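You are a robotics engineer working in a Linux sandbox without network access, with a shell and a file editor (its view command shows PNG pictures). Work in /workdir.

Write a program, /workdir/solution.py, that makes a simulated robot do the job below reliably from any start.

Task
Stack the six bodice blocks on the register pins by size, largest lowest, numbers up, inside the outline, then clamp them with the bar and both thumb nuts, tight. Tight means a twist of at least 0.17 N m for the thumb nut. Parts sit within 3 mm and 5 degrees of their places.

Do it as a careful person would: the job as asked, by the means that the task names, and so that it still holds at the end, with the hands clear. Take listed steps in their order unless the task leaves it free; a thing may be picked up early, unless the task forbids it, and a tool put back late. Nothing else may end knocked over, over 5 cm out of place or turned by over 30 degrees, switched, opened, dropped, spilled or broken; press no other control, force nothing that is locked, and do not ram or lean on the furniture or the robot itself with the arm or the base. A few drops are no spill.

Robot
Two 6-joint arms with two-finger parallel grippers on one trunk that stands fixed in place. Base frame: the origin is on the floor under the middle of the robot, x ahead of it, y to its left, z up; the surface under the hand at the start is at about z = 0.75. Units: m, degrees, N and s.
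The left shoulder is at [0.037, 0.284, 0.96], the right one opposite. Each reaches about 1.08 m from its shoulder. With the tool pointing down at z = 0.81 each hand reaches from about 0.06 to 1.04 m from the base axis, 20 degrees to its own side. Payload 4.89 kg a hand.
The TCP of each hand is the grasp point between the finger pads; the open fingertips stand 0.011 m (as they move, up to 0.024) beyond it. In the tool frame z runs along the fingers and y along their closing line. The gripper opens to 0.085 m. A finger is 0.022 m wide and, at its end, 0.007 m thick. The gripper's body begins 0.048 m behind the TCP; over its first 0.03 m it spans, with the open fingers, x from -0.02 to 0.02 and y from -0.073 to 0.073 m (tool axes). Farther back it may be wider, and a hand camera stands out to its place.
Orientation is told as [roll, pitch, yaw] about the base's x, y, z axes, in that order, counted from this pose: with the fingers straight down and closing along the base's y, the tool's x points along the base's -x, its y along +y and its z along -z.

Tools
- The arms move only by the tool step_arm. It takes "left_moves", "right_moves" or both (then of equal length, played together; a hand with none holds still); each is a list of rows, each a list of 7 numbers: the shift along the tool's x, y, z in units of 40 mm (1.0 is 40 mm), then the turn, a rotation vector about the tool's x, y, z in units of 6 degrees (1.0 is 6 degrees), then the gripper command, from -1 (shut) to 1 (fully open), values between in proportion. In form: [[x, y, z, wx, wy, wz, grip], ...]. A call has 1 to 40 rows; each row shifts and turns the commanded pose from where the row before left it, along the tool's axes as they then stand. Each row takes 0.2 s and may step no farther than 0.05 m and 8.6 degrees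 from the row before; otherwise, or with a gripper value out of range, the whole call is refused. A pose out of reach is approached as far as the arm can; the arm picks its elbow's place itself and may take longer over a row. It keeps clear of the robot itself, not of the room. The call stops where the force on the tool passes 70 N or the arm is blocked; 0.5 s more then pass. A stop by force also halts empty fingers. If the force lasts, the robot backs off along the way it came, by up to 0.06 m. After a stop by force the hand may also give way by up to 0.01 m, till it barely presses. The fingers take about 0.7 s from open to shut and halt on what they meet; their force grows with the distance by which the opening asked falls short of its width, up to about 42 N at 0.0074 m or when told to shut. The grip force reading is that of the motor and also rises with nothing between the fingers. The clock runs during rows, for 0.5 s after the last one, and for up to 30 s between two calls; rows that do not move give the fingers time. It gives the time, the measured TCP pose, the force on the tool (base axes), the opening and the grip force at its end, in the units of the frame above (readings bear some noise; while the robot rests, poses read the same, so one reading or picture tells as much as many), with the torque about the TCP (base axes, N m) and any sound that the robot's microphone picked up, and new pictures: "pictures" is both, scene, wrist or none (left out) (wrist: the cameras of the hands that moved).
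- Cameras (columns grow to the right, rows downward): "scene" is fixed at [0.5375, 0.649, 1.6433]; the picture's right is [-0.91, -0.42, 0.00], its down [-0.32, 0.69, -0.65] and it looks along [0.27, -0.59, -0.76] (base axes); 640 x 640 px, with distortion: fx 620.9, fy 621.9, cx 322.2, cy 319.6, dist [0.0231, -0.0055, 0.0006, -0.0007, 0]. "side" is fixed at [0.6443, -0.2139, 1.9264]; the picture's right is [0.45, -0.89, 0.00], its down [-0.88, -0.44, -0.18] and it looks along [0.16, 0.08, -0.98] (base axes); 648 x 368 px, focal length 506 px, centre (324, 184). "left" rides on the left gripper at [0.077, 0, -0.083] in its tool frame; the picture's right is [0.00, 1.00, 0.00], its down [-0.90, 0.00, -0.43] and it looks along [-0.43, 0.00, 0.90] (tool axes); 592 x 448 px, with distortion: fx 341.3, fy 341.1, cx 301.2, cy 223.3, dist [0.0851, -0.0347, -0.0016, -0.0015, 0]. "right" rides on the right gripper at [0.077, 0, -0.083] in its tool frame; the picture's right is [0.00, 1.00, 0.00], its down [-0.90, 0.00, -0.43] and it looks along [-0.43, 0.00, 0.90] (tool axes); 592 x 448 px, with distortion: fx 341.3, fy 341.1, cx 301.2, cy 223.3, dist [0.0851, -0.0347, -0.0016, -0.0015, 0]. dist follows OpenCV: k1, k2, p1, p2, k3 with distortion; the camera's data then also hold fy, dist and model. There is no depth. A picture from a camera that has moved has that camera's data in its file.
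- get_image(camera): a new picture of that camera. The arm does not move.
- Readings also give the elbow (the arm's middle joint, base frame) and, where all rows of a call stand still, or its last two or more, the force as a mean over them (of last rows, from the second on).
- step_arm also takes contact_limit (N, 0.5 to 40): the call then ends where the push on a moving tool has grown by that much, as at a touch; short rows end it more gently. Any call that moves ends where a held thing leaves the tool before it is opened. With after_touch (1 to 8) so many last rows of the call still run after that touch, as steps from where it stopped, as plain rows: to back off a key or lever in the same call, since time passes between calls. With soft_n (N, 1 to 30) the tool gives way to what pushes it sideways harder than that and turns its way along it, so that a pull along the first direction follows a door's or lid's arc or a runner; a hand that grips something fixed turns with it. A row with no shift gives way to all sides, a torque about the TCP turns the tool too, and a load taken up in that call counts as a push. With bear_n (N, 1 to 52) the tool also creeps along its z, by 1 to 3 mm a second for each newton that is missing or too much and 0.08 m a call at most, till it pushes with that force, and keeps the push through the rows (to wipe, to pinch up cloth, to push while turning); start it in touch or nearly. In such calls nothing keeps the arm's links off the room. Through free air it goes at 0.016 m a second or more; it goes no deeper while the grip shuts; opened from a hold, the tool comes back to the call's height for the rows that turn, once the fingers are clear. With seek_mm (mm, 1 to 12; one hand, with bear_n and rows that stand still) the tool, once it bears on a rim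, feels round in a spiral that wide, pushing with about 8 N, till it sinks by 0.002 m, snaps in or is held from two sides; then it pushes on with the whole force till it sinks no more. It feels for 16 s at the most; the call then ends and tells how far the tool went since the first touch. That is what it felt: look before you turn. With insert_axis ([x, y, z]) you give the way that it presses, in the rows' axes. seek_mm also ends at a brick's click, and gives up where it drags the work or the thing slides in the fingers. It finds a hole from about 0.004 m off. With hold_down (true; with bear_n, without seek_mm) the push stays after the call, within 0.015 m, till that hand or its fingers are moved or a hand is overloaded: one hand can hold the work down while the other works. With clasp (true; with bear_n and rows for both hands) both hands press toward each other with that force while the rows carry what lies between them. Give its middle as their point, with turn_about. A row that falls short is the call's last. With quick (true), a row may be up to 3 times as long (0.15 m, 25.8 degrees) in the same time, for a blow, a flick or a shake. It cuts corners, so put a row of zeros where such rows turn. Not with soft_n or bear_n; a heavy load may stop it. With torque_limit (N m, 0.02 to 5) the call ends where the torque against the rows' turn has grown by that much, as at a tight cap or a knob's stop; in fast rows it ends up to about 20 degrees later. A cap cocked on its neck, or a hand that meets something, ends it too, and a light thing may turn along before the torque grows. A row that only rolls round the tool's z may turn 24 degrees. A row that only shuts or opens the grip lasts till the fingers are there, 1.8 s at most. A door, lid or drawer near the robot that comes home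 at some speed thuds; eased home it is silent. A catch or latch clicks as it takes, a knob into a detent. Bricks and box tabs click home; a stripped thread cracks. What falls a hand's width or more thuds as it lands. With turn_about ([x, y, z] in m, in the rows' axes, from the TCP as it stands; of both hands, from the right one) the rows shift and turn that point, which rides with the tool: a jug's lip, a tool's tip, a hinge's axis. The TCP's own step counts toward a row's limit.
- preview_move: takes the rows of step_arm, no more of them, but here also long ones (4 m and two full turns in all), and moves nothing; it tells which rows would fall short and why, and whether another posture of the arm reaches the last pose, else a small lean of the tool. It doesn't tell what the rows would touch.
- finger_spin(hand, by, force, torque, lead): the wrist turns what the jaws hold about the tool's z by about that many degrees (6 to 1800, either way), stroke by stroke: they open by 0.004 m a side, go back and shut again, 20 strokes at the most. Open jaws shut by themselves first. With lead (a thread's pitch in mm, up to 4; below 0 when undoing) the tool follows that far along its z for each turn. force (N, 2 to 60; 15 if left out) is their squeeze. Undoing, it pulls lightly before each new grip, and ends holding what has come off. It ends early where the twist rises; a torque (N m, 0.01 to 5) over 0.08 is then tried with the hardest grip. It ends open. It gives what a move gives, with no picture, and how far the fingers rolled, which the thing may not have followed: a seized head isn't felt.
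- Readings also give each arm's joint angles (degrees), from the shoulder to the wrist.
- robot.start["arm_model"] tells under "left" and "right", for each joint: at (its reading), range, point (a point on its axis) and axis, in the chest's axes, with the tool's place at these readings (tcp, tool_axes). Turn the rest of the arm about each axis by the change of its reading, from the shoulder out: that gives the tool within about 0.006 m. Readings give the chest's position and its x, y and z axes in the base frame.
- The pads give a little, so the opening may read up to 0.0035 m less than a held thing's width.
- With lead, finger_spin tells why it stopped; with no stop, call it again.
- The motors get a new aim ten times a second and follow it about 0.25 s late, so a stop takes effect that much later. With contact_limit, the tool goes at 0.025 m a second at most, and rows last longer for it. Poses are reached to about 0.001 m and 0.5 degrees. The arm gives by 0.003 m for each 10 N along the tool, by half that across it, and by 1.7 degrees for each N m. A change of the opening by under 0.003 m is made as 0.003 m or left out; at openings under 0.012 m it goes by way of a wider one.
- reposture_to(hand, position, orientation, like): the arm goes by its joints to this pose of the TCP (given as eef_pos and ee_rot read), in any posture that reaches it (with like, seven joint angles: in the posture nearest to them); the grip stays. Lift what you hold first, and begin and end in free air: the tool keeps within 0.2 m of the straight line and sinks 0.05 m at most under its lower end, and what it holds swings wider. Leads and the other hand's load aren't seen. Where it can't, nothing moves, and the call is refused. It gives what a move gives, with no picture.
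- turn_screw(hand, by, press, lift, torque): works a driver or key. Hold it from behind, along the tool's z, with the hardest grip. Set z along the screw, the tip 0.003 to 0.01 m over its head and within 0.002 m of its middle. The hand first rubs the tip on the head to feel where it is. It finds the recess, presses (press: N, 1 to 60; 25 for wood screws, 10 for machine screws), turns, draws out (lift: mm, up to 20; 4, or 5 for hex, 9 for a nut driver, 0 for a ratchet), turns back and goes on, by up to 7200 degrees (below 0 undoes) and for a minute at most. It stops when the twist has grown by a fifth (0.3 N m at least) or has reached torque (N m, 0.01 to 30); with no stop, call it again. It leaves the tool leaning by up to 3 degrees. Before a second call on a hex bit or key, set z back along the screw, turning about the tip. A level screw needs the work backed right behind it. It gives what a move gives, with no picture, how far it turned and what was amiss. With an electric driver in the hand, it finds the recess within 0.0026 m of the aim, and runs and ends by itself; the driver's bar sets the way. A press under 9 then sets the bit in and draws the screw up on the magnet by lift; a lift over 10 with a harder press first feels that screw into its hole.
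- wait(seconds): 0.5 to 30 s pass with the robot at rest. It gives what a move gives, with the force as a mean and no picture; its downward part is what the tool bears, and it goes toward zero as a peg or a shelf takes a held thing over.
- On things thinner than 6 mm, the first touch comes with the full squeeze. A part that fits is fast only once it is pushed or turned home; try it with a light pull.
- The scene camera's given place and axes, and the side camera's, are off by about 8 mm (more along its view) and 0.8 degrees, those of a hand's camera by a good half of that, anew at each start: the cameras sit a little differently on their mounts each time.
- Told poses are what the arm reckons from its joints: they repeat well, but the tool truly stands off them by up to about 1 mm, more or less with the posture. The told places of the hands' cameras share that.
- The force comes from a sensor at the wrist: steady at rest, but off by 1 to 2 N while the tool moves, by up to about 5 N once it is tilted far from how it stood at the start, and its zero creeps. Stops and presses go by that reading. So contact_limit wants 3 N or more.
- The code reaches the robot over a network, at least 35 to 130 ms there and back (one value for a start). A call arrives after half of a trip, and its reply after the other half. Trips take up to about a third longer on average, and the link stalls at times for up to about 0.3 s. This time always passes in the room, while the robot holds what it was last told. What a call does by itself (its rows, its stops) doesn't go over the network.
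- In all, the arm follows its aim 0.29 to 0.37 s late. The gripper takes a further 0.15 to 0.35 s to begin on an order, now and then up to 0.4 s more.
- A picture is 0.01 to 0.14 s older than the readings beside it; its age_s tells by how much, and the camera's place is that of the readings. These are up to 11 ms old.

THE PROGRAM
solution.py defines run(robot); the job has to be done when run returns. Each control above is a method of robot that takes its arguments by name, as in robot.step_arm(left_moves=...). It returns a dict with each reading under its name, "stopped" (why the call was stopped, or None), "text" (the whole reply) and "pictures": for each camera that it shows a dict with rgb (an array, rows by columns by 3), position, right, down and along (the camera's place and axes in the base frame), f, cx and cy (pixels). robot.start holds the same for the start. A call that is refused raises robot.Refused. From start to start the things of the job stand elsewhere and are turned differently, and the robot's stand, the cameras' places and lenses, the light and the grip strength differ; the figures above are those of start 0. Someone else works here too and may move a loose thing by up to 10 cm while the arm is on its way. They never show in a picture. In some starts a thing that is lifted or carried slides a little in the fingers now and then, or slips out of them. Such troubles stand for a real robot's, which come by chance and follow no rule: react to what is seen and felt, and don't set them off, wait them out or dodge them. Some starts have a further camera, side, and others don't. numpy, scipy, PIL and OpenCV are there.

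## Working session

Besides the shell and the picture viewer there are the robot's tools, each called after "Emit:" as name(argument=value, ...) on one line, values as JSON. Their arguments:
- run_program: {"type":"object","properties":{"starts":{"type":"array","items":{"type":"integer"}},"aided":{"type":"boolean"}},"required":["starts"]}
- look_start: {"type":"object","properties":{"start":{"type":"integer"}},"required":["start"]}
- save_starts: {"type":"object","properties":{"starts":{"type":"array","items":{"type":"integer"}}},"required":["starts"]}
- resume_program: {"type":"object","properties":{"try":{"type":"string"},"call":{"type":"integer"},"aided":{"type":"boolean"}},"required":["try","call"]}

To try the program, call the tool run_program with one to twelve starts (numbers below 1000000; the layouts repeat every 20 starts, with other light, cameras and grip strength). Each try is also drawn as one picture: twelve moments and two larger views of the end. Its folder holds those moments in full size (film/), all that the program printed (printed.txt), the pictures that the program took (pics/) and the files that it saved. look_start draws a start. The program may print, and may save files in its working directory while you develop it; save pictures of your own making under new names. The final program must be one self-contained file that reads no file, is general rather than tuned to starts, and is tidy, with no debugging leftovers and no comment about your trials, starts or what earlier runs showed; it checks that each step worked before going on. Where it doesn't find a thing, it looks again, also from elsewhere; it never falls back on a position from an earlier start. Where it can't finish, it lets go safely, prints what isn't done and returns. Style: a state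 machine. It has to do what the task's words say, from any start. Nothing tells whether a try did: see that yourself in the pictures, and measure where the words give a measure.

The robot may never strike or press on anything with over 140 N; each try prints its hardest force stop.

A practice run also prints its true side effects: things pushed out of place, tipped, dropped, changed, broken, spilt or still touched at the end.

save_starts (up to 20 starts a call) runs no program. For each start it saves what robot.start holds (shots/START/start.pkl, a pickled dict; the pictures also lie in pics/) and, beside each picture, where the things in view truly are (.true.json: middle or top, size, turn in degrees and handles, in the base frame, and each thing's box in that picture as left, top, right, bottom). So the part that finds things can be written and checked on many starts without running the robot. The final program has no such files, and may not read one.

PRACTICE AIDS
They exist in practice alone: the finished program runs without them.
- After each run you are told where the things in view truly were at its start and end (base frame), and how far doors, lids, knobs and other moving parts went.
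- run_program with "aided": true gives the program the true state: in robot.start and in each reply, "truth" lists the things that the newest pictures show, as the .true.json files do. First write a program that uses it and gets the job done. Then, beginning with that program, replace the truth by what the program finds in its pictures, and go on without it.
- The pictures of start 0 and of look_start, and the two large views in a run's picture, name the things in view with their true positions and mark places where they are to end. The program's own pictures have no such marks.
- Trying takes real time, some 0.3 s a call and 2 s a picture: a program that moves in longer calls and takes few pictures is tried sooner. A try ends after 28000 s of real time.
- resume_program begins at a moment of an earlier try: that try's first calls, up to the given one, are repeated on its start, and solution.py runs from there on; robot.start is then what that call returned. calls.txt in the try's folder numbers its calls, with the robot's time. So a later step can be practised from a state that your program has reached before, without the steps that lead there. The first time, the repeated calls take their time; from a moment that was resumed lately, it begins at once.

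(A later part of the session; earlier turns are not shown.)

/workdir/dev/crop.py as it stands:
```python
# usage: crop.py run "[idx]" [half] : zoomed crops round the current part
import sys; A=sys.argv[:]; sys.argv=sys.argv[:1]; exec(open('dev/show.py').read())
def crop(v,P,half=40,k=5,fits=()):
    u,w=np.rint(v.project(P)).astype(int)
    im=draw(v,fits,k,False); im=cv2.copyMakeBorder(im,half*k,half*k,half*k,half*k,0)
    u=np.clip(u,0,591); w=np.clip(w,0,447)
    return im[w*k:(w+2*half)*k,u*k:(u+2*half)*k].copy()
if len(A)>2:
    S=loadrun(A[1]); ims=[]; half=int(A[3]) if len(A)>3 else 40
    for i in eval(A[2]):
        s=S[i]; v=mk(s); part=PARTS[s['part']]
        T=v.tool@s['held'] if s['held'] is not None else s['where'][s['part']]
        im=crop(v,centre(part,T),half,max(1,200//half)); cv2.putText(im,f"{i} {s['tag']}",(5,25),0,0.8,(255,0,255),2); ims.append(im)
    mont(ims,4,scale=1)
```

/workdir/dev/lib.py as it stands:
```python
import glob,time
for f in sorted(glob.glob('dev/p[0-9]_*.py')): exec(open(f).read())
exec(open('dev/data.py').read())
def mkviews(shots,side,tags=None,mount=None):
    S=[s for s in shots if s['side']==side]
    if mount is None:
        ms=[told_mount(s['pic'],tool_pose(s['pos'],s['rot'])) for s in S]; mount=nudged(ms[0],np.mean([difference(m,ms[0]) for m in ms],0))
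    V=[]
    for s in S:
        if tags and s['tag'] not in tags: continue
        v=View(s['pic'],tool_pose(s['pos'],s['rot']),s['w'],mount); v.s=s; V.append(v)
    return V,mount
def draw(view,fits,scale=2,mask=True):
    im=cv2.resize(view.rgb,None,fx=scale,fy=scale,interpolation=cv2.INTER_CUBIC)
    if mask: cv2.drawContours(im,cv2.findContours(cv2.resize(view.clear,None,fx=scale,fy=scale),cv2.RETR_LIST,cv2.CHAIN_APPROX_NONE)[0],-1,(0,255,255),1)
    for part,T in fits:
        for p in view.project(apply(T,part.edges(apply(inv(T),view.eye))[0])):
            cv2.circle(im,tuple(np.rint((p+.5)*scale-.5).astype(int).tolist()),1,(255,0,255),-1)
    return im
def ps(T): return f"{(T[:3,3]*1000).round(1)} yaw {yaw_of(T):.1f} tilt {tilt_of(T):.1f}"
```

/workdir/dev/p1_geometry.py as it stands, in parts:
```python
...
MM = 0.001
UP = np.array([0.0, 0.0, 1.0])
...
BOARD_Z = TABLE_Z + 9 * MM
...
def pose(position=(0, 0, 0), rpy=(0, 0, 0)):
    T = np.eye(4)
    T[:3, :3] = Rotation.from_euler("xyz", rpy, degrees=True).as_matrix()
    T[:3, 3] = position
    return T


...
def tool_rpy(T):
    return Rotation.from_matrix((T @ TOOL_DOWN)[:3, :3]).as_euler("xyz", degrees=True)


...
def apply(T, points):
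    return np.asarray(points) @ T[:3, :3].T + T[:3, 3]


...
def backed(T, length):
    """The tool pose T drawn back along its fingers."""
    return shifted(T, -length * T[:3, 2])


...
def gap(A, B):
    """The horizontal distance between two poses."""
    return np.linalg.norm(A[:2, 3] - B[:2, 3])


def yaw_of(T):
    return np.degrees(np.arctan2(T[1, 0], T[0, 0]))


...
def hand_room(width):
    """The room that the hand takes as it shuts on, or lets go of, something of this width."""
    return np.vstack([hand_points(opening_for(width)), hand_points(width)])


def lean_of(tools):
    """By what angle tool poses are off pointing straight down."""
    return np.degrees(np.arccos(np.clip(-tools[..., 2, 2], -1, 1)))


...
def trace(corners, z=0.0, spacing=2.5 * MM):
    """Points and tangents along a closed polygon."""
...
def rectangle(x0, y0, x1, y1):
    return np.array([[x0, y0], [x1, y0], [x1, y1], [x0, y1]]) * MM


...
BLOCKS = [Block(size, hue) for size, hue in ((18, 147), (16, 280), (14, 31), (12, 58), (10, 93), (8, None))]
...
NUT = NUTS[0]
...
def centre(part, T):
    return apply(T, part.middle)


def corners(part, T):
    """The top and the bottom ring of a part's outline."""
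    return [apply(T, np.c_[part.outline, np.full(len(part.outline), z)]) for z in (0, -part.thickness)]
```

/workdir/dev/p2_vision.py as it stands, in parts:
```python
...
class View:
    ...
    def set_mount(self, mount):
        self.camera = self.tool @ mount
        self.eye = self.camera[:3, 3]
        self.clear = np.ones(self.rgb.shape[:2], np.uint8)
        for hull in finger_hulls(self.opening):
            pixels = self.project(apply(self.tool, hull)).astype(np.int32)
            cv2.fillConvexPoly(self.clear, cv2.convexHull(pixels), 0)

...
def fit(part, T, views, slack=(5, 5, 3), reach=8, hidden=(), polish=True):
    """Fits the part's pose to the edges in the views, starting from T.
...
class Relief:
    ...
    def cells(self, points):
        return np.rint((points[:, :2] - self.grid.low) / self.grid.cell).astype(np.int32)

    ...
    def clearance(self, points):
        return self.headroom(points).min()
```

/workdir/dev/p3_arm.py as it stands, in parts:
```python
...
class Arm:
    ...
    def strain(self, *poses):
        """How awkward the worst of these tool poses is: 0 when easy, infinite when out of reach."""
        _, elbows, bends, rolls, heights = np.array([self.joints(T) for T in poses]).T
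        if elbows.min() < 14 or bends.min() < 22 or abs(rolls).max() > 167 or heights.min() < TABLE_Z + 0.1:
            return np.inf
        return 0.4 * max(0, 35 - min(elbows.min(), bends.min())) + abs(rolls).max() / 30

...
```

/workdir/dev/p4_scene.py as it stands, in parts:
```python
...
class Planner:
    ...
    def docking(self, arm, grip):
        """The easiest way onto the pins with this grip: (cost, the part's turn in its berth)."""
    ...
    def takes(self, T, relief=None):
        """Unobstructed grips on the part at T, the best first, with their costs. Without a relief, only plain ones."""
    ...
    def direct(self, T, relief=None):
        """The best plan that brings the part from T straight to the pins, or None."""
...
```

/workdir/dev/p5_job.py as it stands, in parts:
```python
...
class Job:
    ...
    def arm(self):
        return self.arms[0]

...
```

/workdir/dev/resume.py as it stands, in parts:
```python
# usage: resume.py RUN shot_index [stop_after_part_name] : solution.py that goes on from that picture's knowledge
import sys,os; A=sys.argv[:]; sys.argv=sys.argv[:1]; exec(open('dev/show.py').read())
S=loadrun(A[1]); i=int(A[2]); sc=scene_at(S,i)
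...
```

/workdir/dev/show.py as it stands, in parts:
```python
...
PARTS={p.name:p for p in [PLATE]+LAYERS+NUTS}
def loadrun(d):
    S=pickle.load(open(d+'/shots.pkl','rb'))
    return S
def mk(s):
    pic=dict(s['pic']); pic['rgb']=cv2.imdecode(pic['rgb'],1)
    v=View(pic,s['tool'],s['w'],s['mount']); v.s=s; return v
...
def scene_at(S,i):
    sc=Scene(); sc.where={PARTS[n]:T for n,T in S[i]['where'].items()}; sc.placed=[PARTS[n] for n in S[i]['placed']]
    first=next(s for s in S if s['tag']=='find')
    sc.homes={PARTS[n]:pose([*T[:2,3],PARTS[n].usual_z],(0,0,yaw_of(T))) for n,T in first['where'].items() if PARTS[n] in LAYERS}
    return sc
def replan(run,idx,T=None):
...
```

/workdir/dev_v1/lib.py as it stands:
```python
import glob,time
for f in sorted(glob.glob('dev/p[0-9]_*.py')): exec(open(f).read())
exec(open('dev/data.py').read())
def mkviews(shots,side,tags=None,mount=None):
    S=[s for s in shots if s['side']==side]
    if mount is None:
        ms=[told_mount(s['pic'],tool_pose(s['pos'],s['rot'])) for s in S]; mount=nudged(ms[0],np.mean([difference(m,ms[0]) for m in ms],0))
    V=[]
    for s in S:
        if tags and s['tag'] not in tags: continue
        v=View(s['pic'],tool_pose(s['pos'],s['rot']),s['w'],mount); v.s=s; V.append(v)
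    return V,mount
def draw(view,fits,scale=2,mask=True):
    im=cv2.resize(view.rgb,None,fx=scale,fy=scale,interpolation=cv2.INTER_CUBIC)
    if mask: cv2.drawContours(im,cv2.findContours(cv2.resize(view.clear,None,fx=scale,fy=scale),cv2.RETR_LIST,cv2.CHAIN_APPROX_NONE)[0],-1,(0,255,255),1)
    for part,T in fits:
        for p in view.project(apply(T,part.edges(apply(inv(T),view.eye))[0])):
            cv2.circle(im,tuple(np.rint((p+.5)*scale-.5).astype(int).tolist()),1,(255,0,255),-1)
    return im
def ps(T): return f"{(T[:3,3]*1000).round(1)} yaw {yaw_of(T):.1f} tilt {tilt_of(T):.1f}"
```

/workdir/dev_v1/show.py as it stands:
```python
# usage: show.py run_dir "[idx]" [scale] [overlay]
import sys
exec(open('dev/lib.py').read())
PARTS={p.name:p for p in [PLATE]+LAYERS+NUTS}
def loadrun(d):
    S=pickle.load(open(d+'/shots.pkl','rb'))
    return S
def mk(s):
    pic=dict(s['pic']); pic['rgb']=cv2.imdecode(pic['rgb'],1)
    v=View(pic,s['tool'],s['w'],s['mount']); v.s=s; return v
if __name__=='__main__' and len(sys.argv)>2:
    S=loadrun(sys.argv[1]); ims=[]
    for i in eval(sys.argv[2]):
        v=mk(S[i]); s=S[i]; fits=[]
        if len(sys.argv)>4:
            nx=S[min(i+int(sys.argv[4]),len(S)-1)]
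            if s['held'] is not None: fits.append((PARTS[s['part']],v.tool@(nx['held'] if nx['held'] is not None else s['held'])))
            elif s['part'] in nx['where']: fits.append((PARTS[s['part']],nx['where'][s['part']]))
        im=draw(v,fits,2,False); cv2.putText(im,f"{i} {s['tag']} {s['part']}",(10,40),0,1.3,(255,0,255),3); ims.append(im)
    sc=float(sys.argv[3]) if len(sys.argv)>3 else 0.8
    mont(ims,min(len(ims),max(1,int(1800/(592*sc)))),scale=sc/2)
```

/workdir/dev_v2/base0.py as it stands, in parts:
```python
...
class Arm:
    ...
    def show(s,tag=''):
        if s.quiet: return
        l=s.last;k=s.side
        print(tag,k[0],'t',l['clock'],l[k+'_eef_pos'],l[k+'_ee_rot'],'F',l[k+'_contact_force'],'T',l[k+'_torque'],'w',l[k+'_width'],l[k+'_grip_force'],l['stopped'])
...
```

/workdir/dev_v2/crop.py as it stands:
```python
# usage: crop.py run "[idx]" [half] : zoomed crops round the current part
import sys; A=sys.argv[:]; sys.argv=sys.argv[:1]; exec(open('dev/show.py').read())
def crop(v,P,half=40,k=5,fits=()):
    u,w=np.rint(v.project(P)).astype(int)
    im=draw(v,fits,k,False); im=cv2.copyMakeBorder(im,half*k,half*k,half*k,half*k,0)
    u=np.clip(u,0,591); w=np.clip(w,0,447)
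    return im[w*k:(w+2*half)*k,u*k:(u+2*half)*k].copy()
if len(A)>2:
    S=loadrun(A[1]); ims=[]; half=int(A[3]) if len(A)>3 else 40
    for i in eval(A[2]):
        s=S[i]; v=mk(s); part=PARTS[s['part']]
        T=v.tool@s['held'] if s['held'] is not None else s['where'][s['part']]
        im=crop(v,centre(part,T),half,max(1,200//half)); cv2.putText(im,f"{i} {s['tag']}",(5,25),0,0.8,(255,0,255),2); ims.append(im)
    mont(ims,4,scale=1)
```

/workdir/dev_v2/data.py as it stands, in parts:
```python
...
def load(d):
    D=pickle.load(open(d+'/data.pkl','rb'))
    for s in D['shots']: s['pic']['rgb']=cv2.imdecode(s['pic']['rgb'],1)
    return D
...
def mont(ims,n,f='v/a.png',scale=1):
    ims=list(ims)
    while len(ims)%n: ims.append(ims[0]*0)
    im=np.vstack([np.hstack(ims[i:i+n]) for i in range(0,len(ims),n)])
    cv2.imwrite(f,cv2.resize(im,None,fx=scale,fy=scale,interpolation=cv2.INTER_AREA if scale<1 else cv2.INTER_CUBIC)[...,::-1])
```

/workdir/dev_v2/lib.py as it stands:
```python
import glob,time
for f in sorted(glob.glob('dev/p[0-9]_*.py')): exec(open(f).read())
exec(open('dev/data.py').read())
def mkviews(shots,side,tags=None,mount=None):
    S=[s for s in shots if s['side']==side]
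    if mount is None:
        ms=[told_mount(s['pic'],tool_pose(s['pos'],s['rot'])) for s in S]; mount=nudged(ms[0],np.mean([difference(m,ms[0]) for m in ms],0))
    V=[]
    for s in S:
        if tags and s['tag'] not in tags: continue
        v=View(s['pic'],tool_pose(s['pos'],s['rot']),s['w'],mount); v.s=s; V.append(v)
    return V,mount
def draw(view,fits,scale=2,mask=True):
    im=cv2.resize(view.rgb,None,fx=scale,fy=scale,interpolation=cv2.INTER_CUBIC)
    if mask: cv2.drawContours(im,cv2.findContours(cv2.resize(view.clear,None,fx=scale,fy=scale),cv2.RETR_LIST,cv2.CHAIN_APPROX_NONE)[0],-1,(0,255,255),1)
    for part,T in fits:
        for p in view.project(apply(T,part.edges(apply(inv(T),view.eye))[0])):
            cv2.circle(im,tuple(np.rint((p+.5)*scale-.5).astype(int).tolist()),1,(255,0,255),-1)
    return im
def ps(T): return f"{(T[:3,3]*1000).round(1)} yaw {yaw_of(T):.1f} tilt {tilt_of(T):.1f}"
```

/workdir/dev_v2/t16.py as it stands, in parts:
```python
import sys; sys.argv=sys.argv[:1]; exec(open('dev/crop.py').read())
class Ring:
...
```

```bash
cd /workdir; cat > dev/multi.py <<'E'
# usage: multi.py "run:idx[:x,y,z]" ... [half] : crops round the current part or a given place
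import sys; B=sys.argv[1:]; sys.argv=sys.argv[:1]; exec(open('dev/crop.py').read())
half=int(B.pop()) if B[-1].isdigit() else 100; ims=[]; cache={}
for b in B:
    run,idx,*p=b.split(':'); d=glob.glob(f'runs/{run}')[0] if '*' in run or '_' in run else None
    S=cache.setdefault(d,None) or loadrun(d); cache[d]=S
    for i in eval('['+idx+']'):
        s=S[i]; v=mk(s); part=PARTS[s['part']]
        if p: P=np.array(eval(p[0]))*MM
        else:
            nx=S[min(i+4,len(S)-1)]; P=centre(part,v.tool@s['held'] if s['held'] is not None else s['where'][s['part']])
        im=cv2.resize(crop(v,P,half,2),(420,420),interpolation=cv2.INTER_CUBIC); cv2.putText(im,f"{d[-3:]} {i} {s['tag']}",(5,25),0,0.8,(255,0,255),2); ims.append(im)
mont(ims,4,scale=1)
E
python3 dev/multi.py 027_start202:136,137,138:746,170,754 027_start205:49,50,51:758,176,770 027_start214:71,72,75,76,79,85:900,120,767 110
```

```text
(no output)
```

View /workdir/v/a.png

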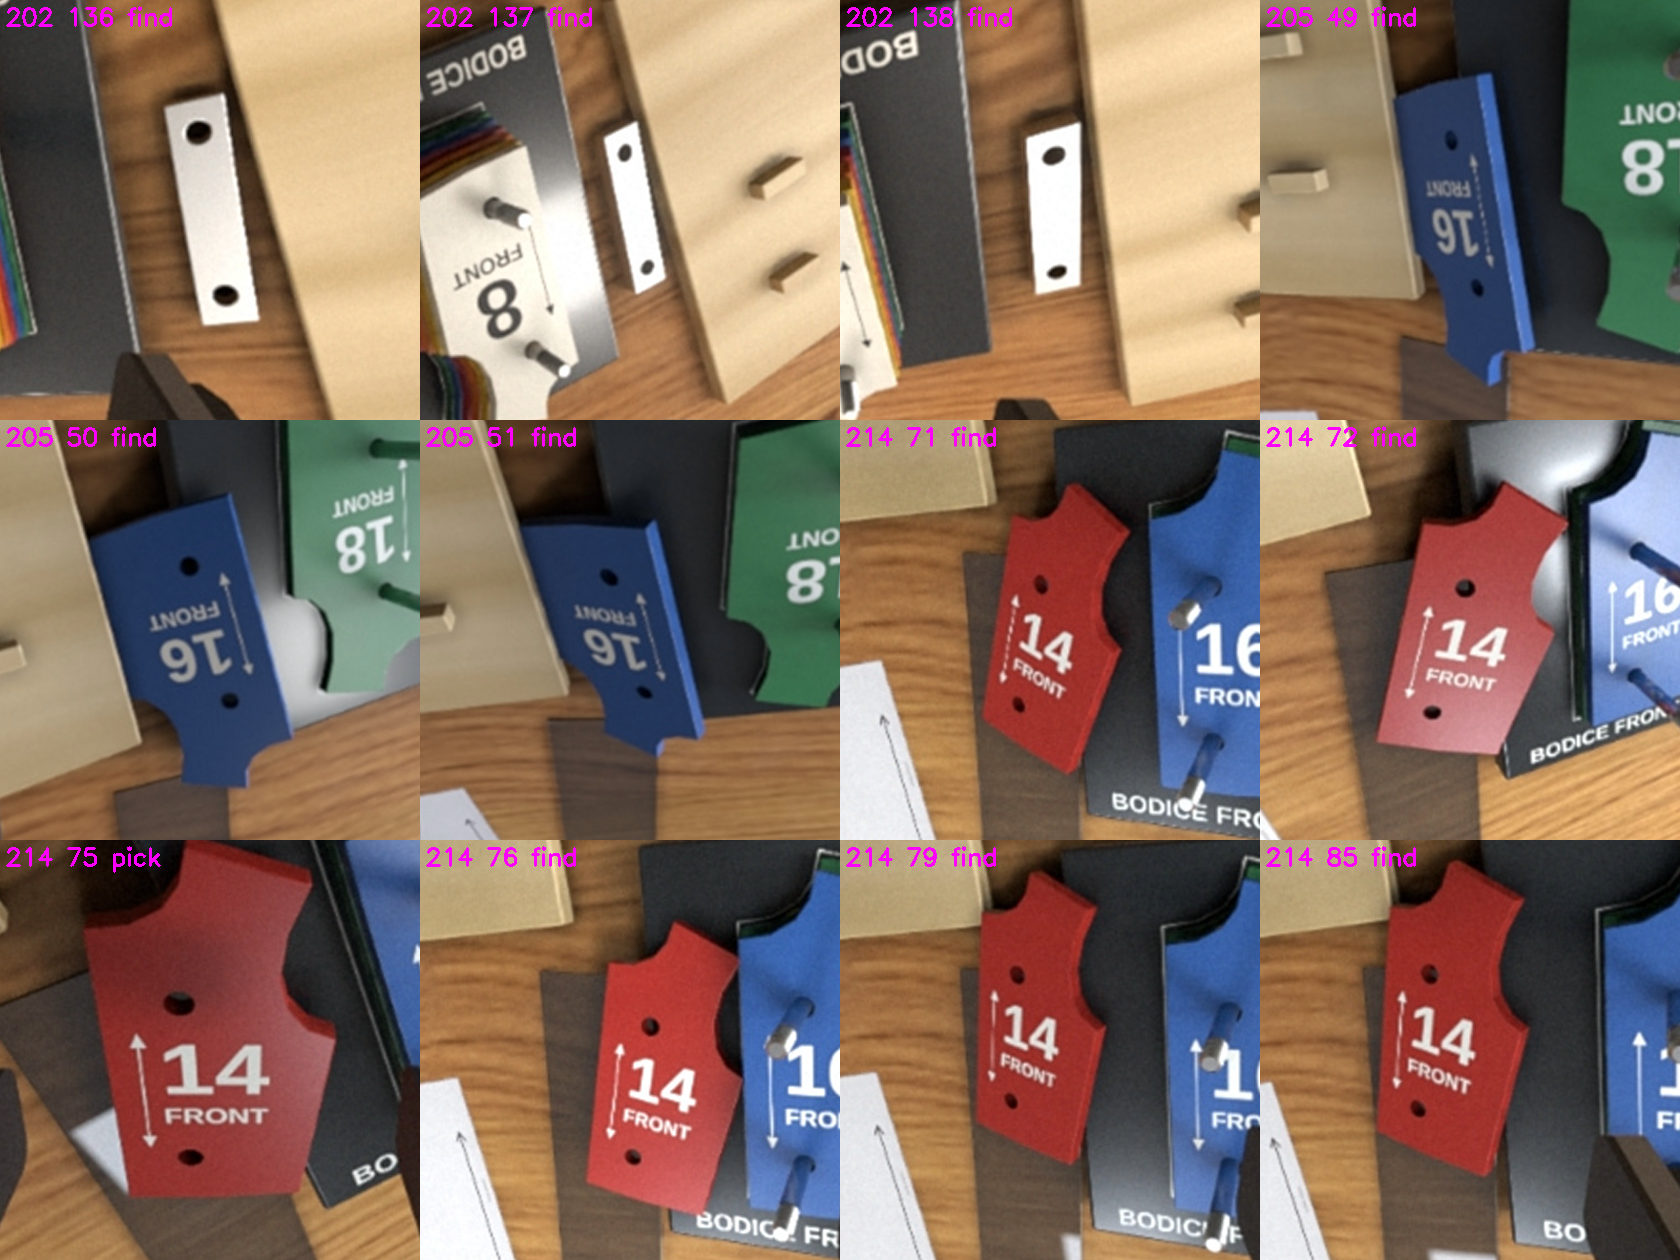

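```bash
cd /workdir; cat > /tmp/t.py <<'E'
import sys; sys.argv=sys.argv[:1]; exec(open('dev/show.py').read())
def hm(relief,part,T):
    h=relief.height; im=cv2.applyColorMap(np.clip((h-0.75)/0.04*255,0,255).astype(np.uint8),cv2.COLORMAP_JET)
    cv2.polylines(im,[relief.cells(corners(part,T)[1])],True,(255,255,255))
    return cv2.resize(im[70:330,70:330][::-1],None,fx=2,fy=2,interpolation=cv2.INTER_NEAREST)[...,::-1]
sc,P,p,V,relief=replan('runs/027_start200',[168,169,170,171])
part=NUT; T=sc.where[part]; ims=[hm(relief,part,T)]
print('no relief',P.direct(T), P.direct(p.rest) is not None)
q=P.direct(p.rest); print(q.arm.side,q.grip.cost,tool_rpy(q.grip.tool).round(),q.grip.tool[:3,3].round(4),tool_rpy(p.rest@q.grip.tool).round(), relief.clearance(apply(p.rest@q.grip.tool,hand_room(q.grip.width))), T[:3,2], p.rest[:3,2])
n=0
for c,g in P.takes(T,relief):
    if lean_of(g.tool)<56:
        tool=T@g.tool
        print(round(c),tool_rpy(g.tool).round(),tool_rpy(tool).round(),[(a.strain(tool,backed(tool,.035)),P.docking(a,g)[0]) for a in P.arms]); n+=1
        if n>4: break
sc,P,p,V,relief=replan('runs/027_start214',[82,83,84]); part=BLOCKS[2]; ims.append(hm(relief,part,sc.where[part]))
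sc,P,p,V,relief=replan('runs/027_start205',[49,50,51]); part=BLOCKS[1]; ims.append(hm(relief,part,sc.where[part]))
mont(ims,3)
E
python3 /tmp/t.py 2>&1 | cut -c1-330
```

```text
/tmp/t.py:6: UserWarning: Gimbal lock detected. Setting third angle to zero since it is not possible to uniquely determine all angles.
  sc,P,p,V,relief=replan('runs/027_start200',[168,169,170,171])
runs/027_start200 first thumb nut True [811.1 -91.1 770.9] yaw -161.0 tilt 90.7 1.5s
  plan 3.2s ('left', 'cost 42', 'grip', array([  0., -90.,   0.]), array([-22.1,   0. ,  -4.7]), 'tool', array([ 0.,  1., 31.]), ('[811.1 -91.6 771. ] yaw 45.0 tilt 90.0', array([ 0.,  0., 30.])))
no relief Plan(arm=<__main__.FArm object at 0x7f0bfd2e82f0>, grip=Grip(cost=np.float64(43.916666666666664), tool=array([[-0.52720286,  0.5       ,  0.68706415, -0.01312293],
       [ 0.30438071,  0.8660254 , -0.39667667,  0.00757652],
       [-0.79335334,  0.        , -0.60876143,  0.00687734],
       [ 0.        ,  0.        ,  0.        ,  1.        ]]), width=np.float64(0.024)), rest=None) True
left 43.916666666666664 [  0. -53. -30.] [-0.0131  0.0076  0.0069] [-36.  32.   9.] -0.00907711672619571 [ 0.85885831  0.51207557 -0.01187449] [0.8660254 0.5       0.       ]
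68 [  0. -53.   0.] [ 0. 38. 31.] [(inf, np.float64(0.1410467968114955)), (inf, np.float64(0.006732468837008548))]
69 [  0. -53.   0.] [ 0. 38. 31.] [(inf, np.float64(0.14133367803914215)), (inf, np.float64(0.006743978553232035))]
71 [  0. -45.   0.] [ 0. 46. 31.] [(inf, np.float64(0.15767120753278518)), (inf, np.float64(0.007569998449497849))]
72 [  0. -53.   0.] [ 0. 38. 31.] [(inf, np.float64(0.14163527019879926)), (inf, np.float64(0.006756155225236487))]
73 [  0. -53.   0.] [ 0. 38. 31.] [(inf, np.float64(0.1416217429917276)), (inf, np.float64(0.006755527824855683))]
runs/027_start214 block 14 True [897.3 104.3 764.5] yaw 75.1 tilt 12.6 0.0s
  plan 1.2s None
runs/027_start205 block 16 True [759.3 175.4 772. ] yaw -83.7 tilt 26.7 0.9s
  plan 1.2s None
```

View /workdir/v/a.png

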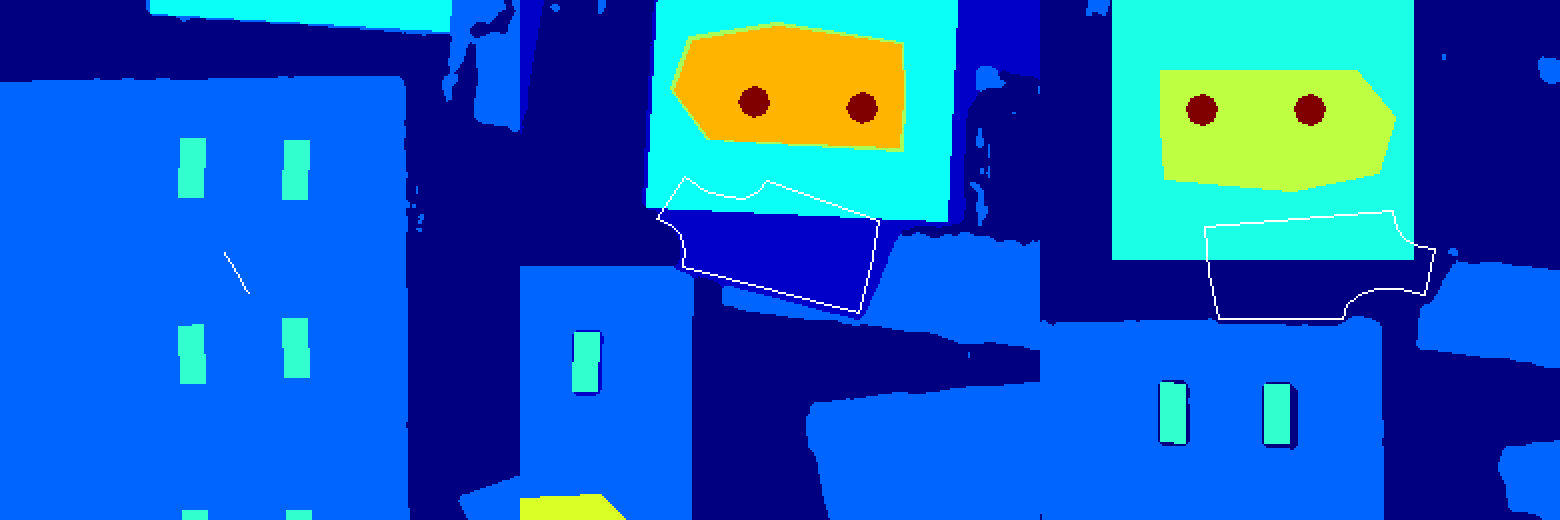

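```bash
cd /workdir; cat > /tmp/t.py <<'E'
import sys; sys.argv=sys.argv[:1]; exec(open('dev/show.py').read())
import json
class Board(Slab):
    def __init__(self):
        super().__init__("parts board", rectangle(-140, -105, 140, 105), 9 * MM, 0)
        self.holes=[]; self.rim=trace(self.outline,spacing=8*MM)
B=Board()
for run in sorted(glob.glob('runs/025_*')+glob.glob('runs/027_*')):
    S=loadrun(run); i=next(i for i,s in enumerate(S) if s['tag']=='find'); sc=scene_at(S,i)
    mounts={}
    for s in S[i:]: mounts.setdefault(s['side'],s['mount'])
    V=[]
    for k in list(range(6))+list(range(13,19)):
        v=mk(S[k]); 
        if S[k]['side'] in mounts: v.set_mount(mounts[S[k]['side']])
        V.append(v)
    t=time.time()
    starts=[pose(home[:3,3]*[1,1,0]+BOARD_Z*UP,(0,0,yaw_of(home)))@pose((x*MM+0.008,-0.021,0)) for b,home in sc.homes.items() if b in BLOCKS for x in (-93,0,93)]
    F=sorted([fit(B,T,V,(15,0.05,0.01),16,polish=False) for T in starts],key=lambda f:-f.support)
    out=[]
    for f in F:
        if all(gap(f.pose,g.pose)>0.2 for g in out): out.append(f)
    lay=int(run.split('start')[1])%20; tr=[]
    for f in glob.glob(f'shots/{lay}/pics/*.true.json'):
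        tr+=[(round(t['centre'][0]*1000),round(t['centre'][1]*1000),t['yaw']) for t in json.load(open(f))['things'] if 'board' in t['name'] and 'reel' not in t['name']]
    print(run[5:],'%.1fs'%(time.time()-t),*[f"{(f.pose[:2,3]*1000).round()} {yaw_of(f.pose):.1f} s{f.support:.2f} n{sum(gap(f.pose,g.pose)<0.003 for g in F)} next{max([g.support for g in F if 0.01<gap(f.pose,g.pose)<0.2],default=0):.2f}|" for f in out[:2]],set(tr))
E
python3 /tmp/t.py 2>&1 | cut -c1-330
```

```text
025_start124 1.1s [795. 427.] -84.2 s0.70 n3 next0.37| [748. -42.] -90.1 s0.54 n3 next0.26| {(795, 426, -84.0), (748, -42, -90.0)}
025_start130 1.1s [835. 375.] -84.3 s0.64 n3 next0.34| [798. -92.] -90.1 s0.51 n3 next0.35| {(835, 375, -84.0), (798, -92, -90.0)}
025_start141 1.1s [840. 430.] -85.6 s0.67 n3 next0.33| [798. -42.] -90.0 s0.63 n3 next0.42| {(840, 430, -86.0)}
025_start143 1.1s [691. 370.] -91.0 s0.58 n3 next0.28| [697. -92.] -90.0 s0.50 n3 next0.32| set()
025_start146 1.3s [878. 329.] -89.1 s0.66 n3 next0.41| [ 799. -142.] -90.0 s0.63 n3 next0.36| {(798, -142, -90.0)}
025_start151 1.1s [691.  10.] -91.5 s0.60 n3 next0.26| [683. 483.] -86.6 s0.56 n3 next0.37| {(690, 10, -91.0), (683, 482, -87.0)}
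025_start152 1.1s [694. 372.] -88.9 s0.57 n3 next0.27| [698. -92.] -90.1 s0.56 n3 next0.31| {(698, -92, -90.0)}
025_start153 1.1s [706. 425.] -89.5 s0.64 n3 next0.31| [698. -41.] -89.9 s0.57 n3 next0.31| {(706, 425, -89.0)}
025_start154 1.1s [767. 444.] -90.3 s0.64 n3 next0.32| [748. -42.] -90.0 s0.52 n3 next0.28| {(748, -42, -90.0)}
025_start155 1.1s [800. 469.] -91.5 s0.70 n3 next0.49| [798.   8.] -90.0 s0.60 n3 next0.37| set()
025_start157 1.1s [657. 437.] -90.4 s0.87 n3 next0.43| [648. -42.] -90.0 s0.67 n3 next0.44| {(648, -42, -90.0), (657, 437, -90.0)}
025_start159 1.1s [743. 334.] -94.0 s0.54 n3 next0.32| [ 697. -142.] -90.0 s0.51 n3 next0.28| set()
027_start200 1.1s [817. 322.] -88.7 s0.61 n3 next0.37| [ 778. -142.] -89.4 s0.59 n3 next0.31| {(778, -142, -89.0)}
027_start202 1.1s [ 677. -146.] -88.6 s0.61 n3 next0.29| [749. 327.] -82.8 s0.56 n3 next0.25| {(677, -147, -89.0), (749, 327, -83.0)}
027_start205 1.1s [730. 476.] -96.0 s0.59 n3 next0.33| [697.   2.] -88.9 s0.53 n3 next0.28| {(730, 475, -96.0), (697, 2, -89.0)}
027_start214 1.1s [766. 444.] -90.3 s0.57 n3 next0.30| [749. -42.] -89.7 s0.37 n3 next0.19| {(748, -42, -90.0)}
```

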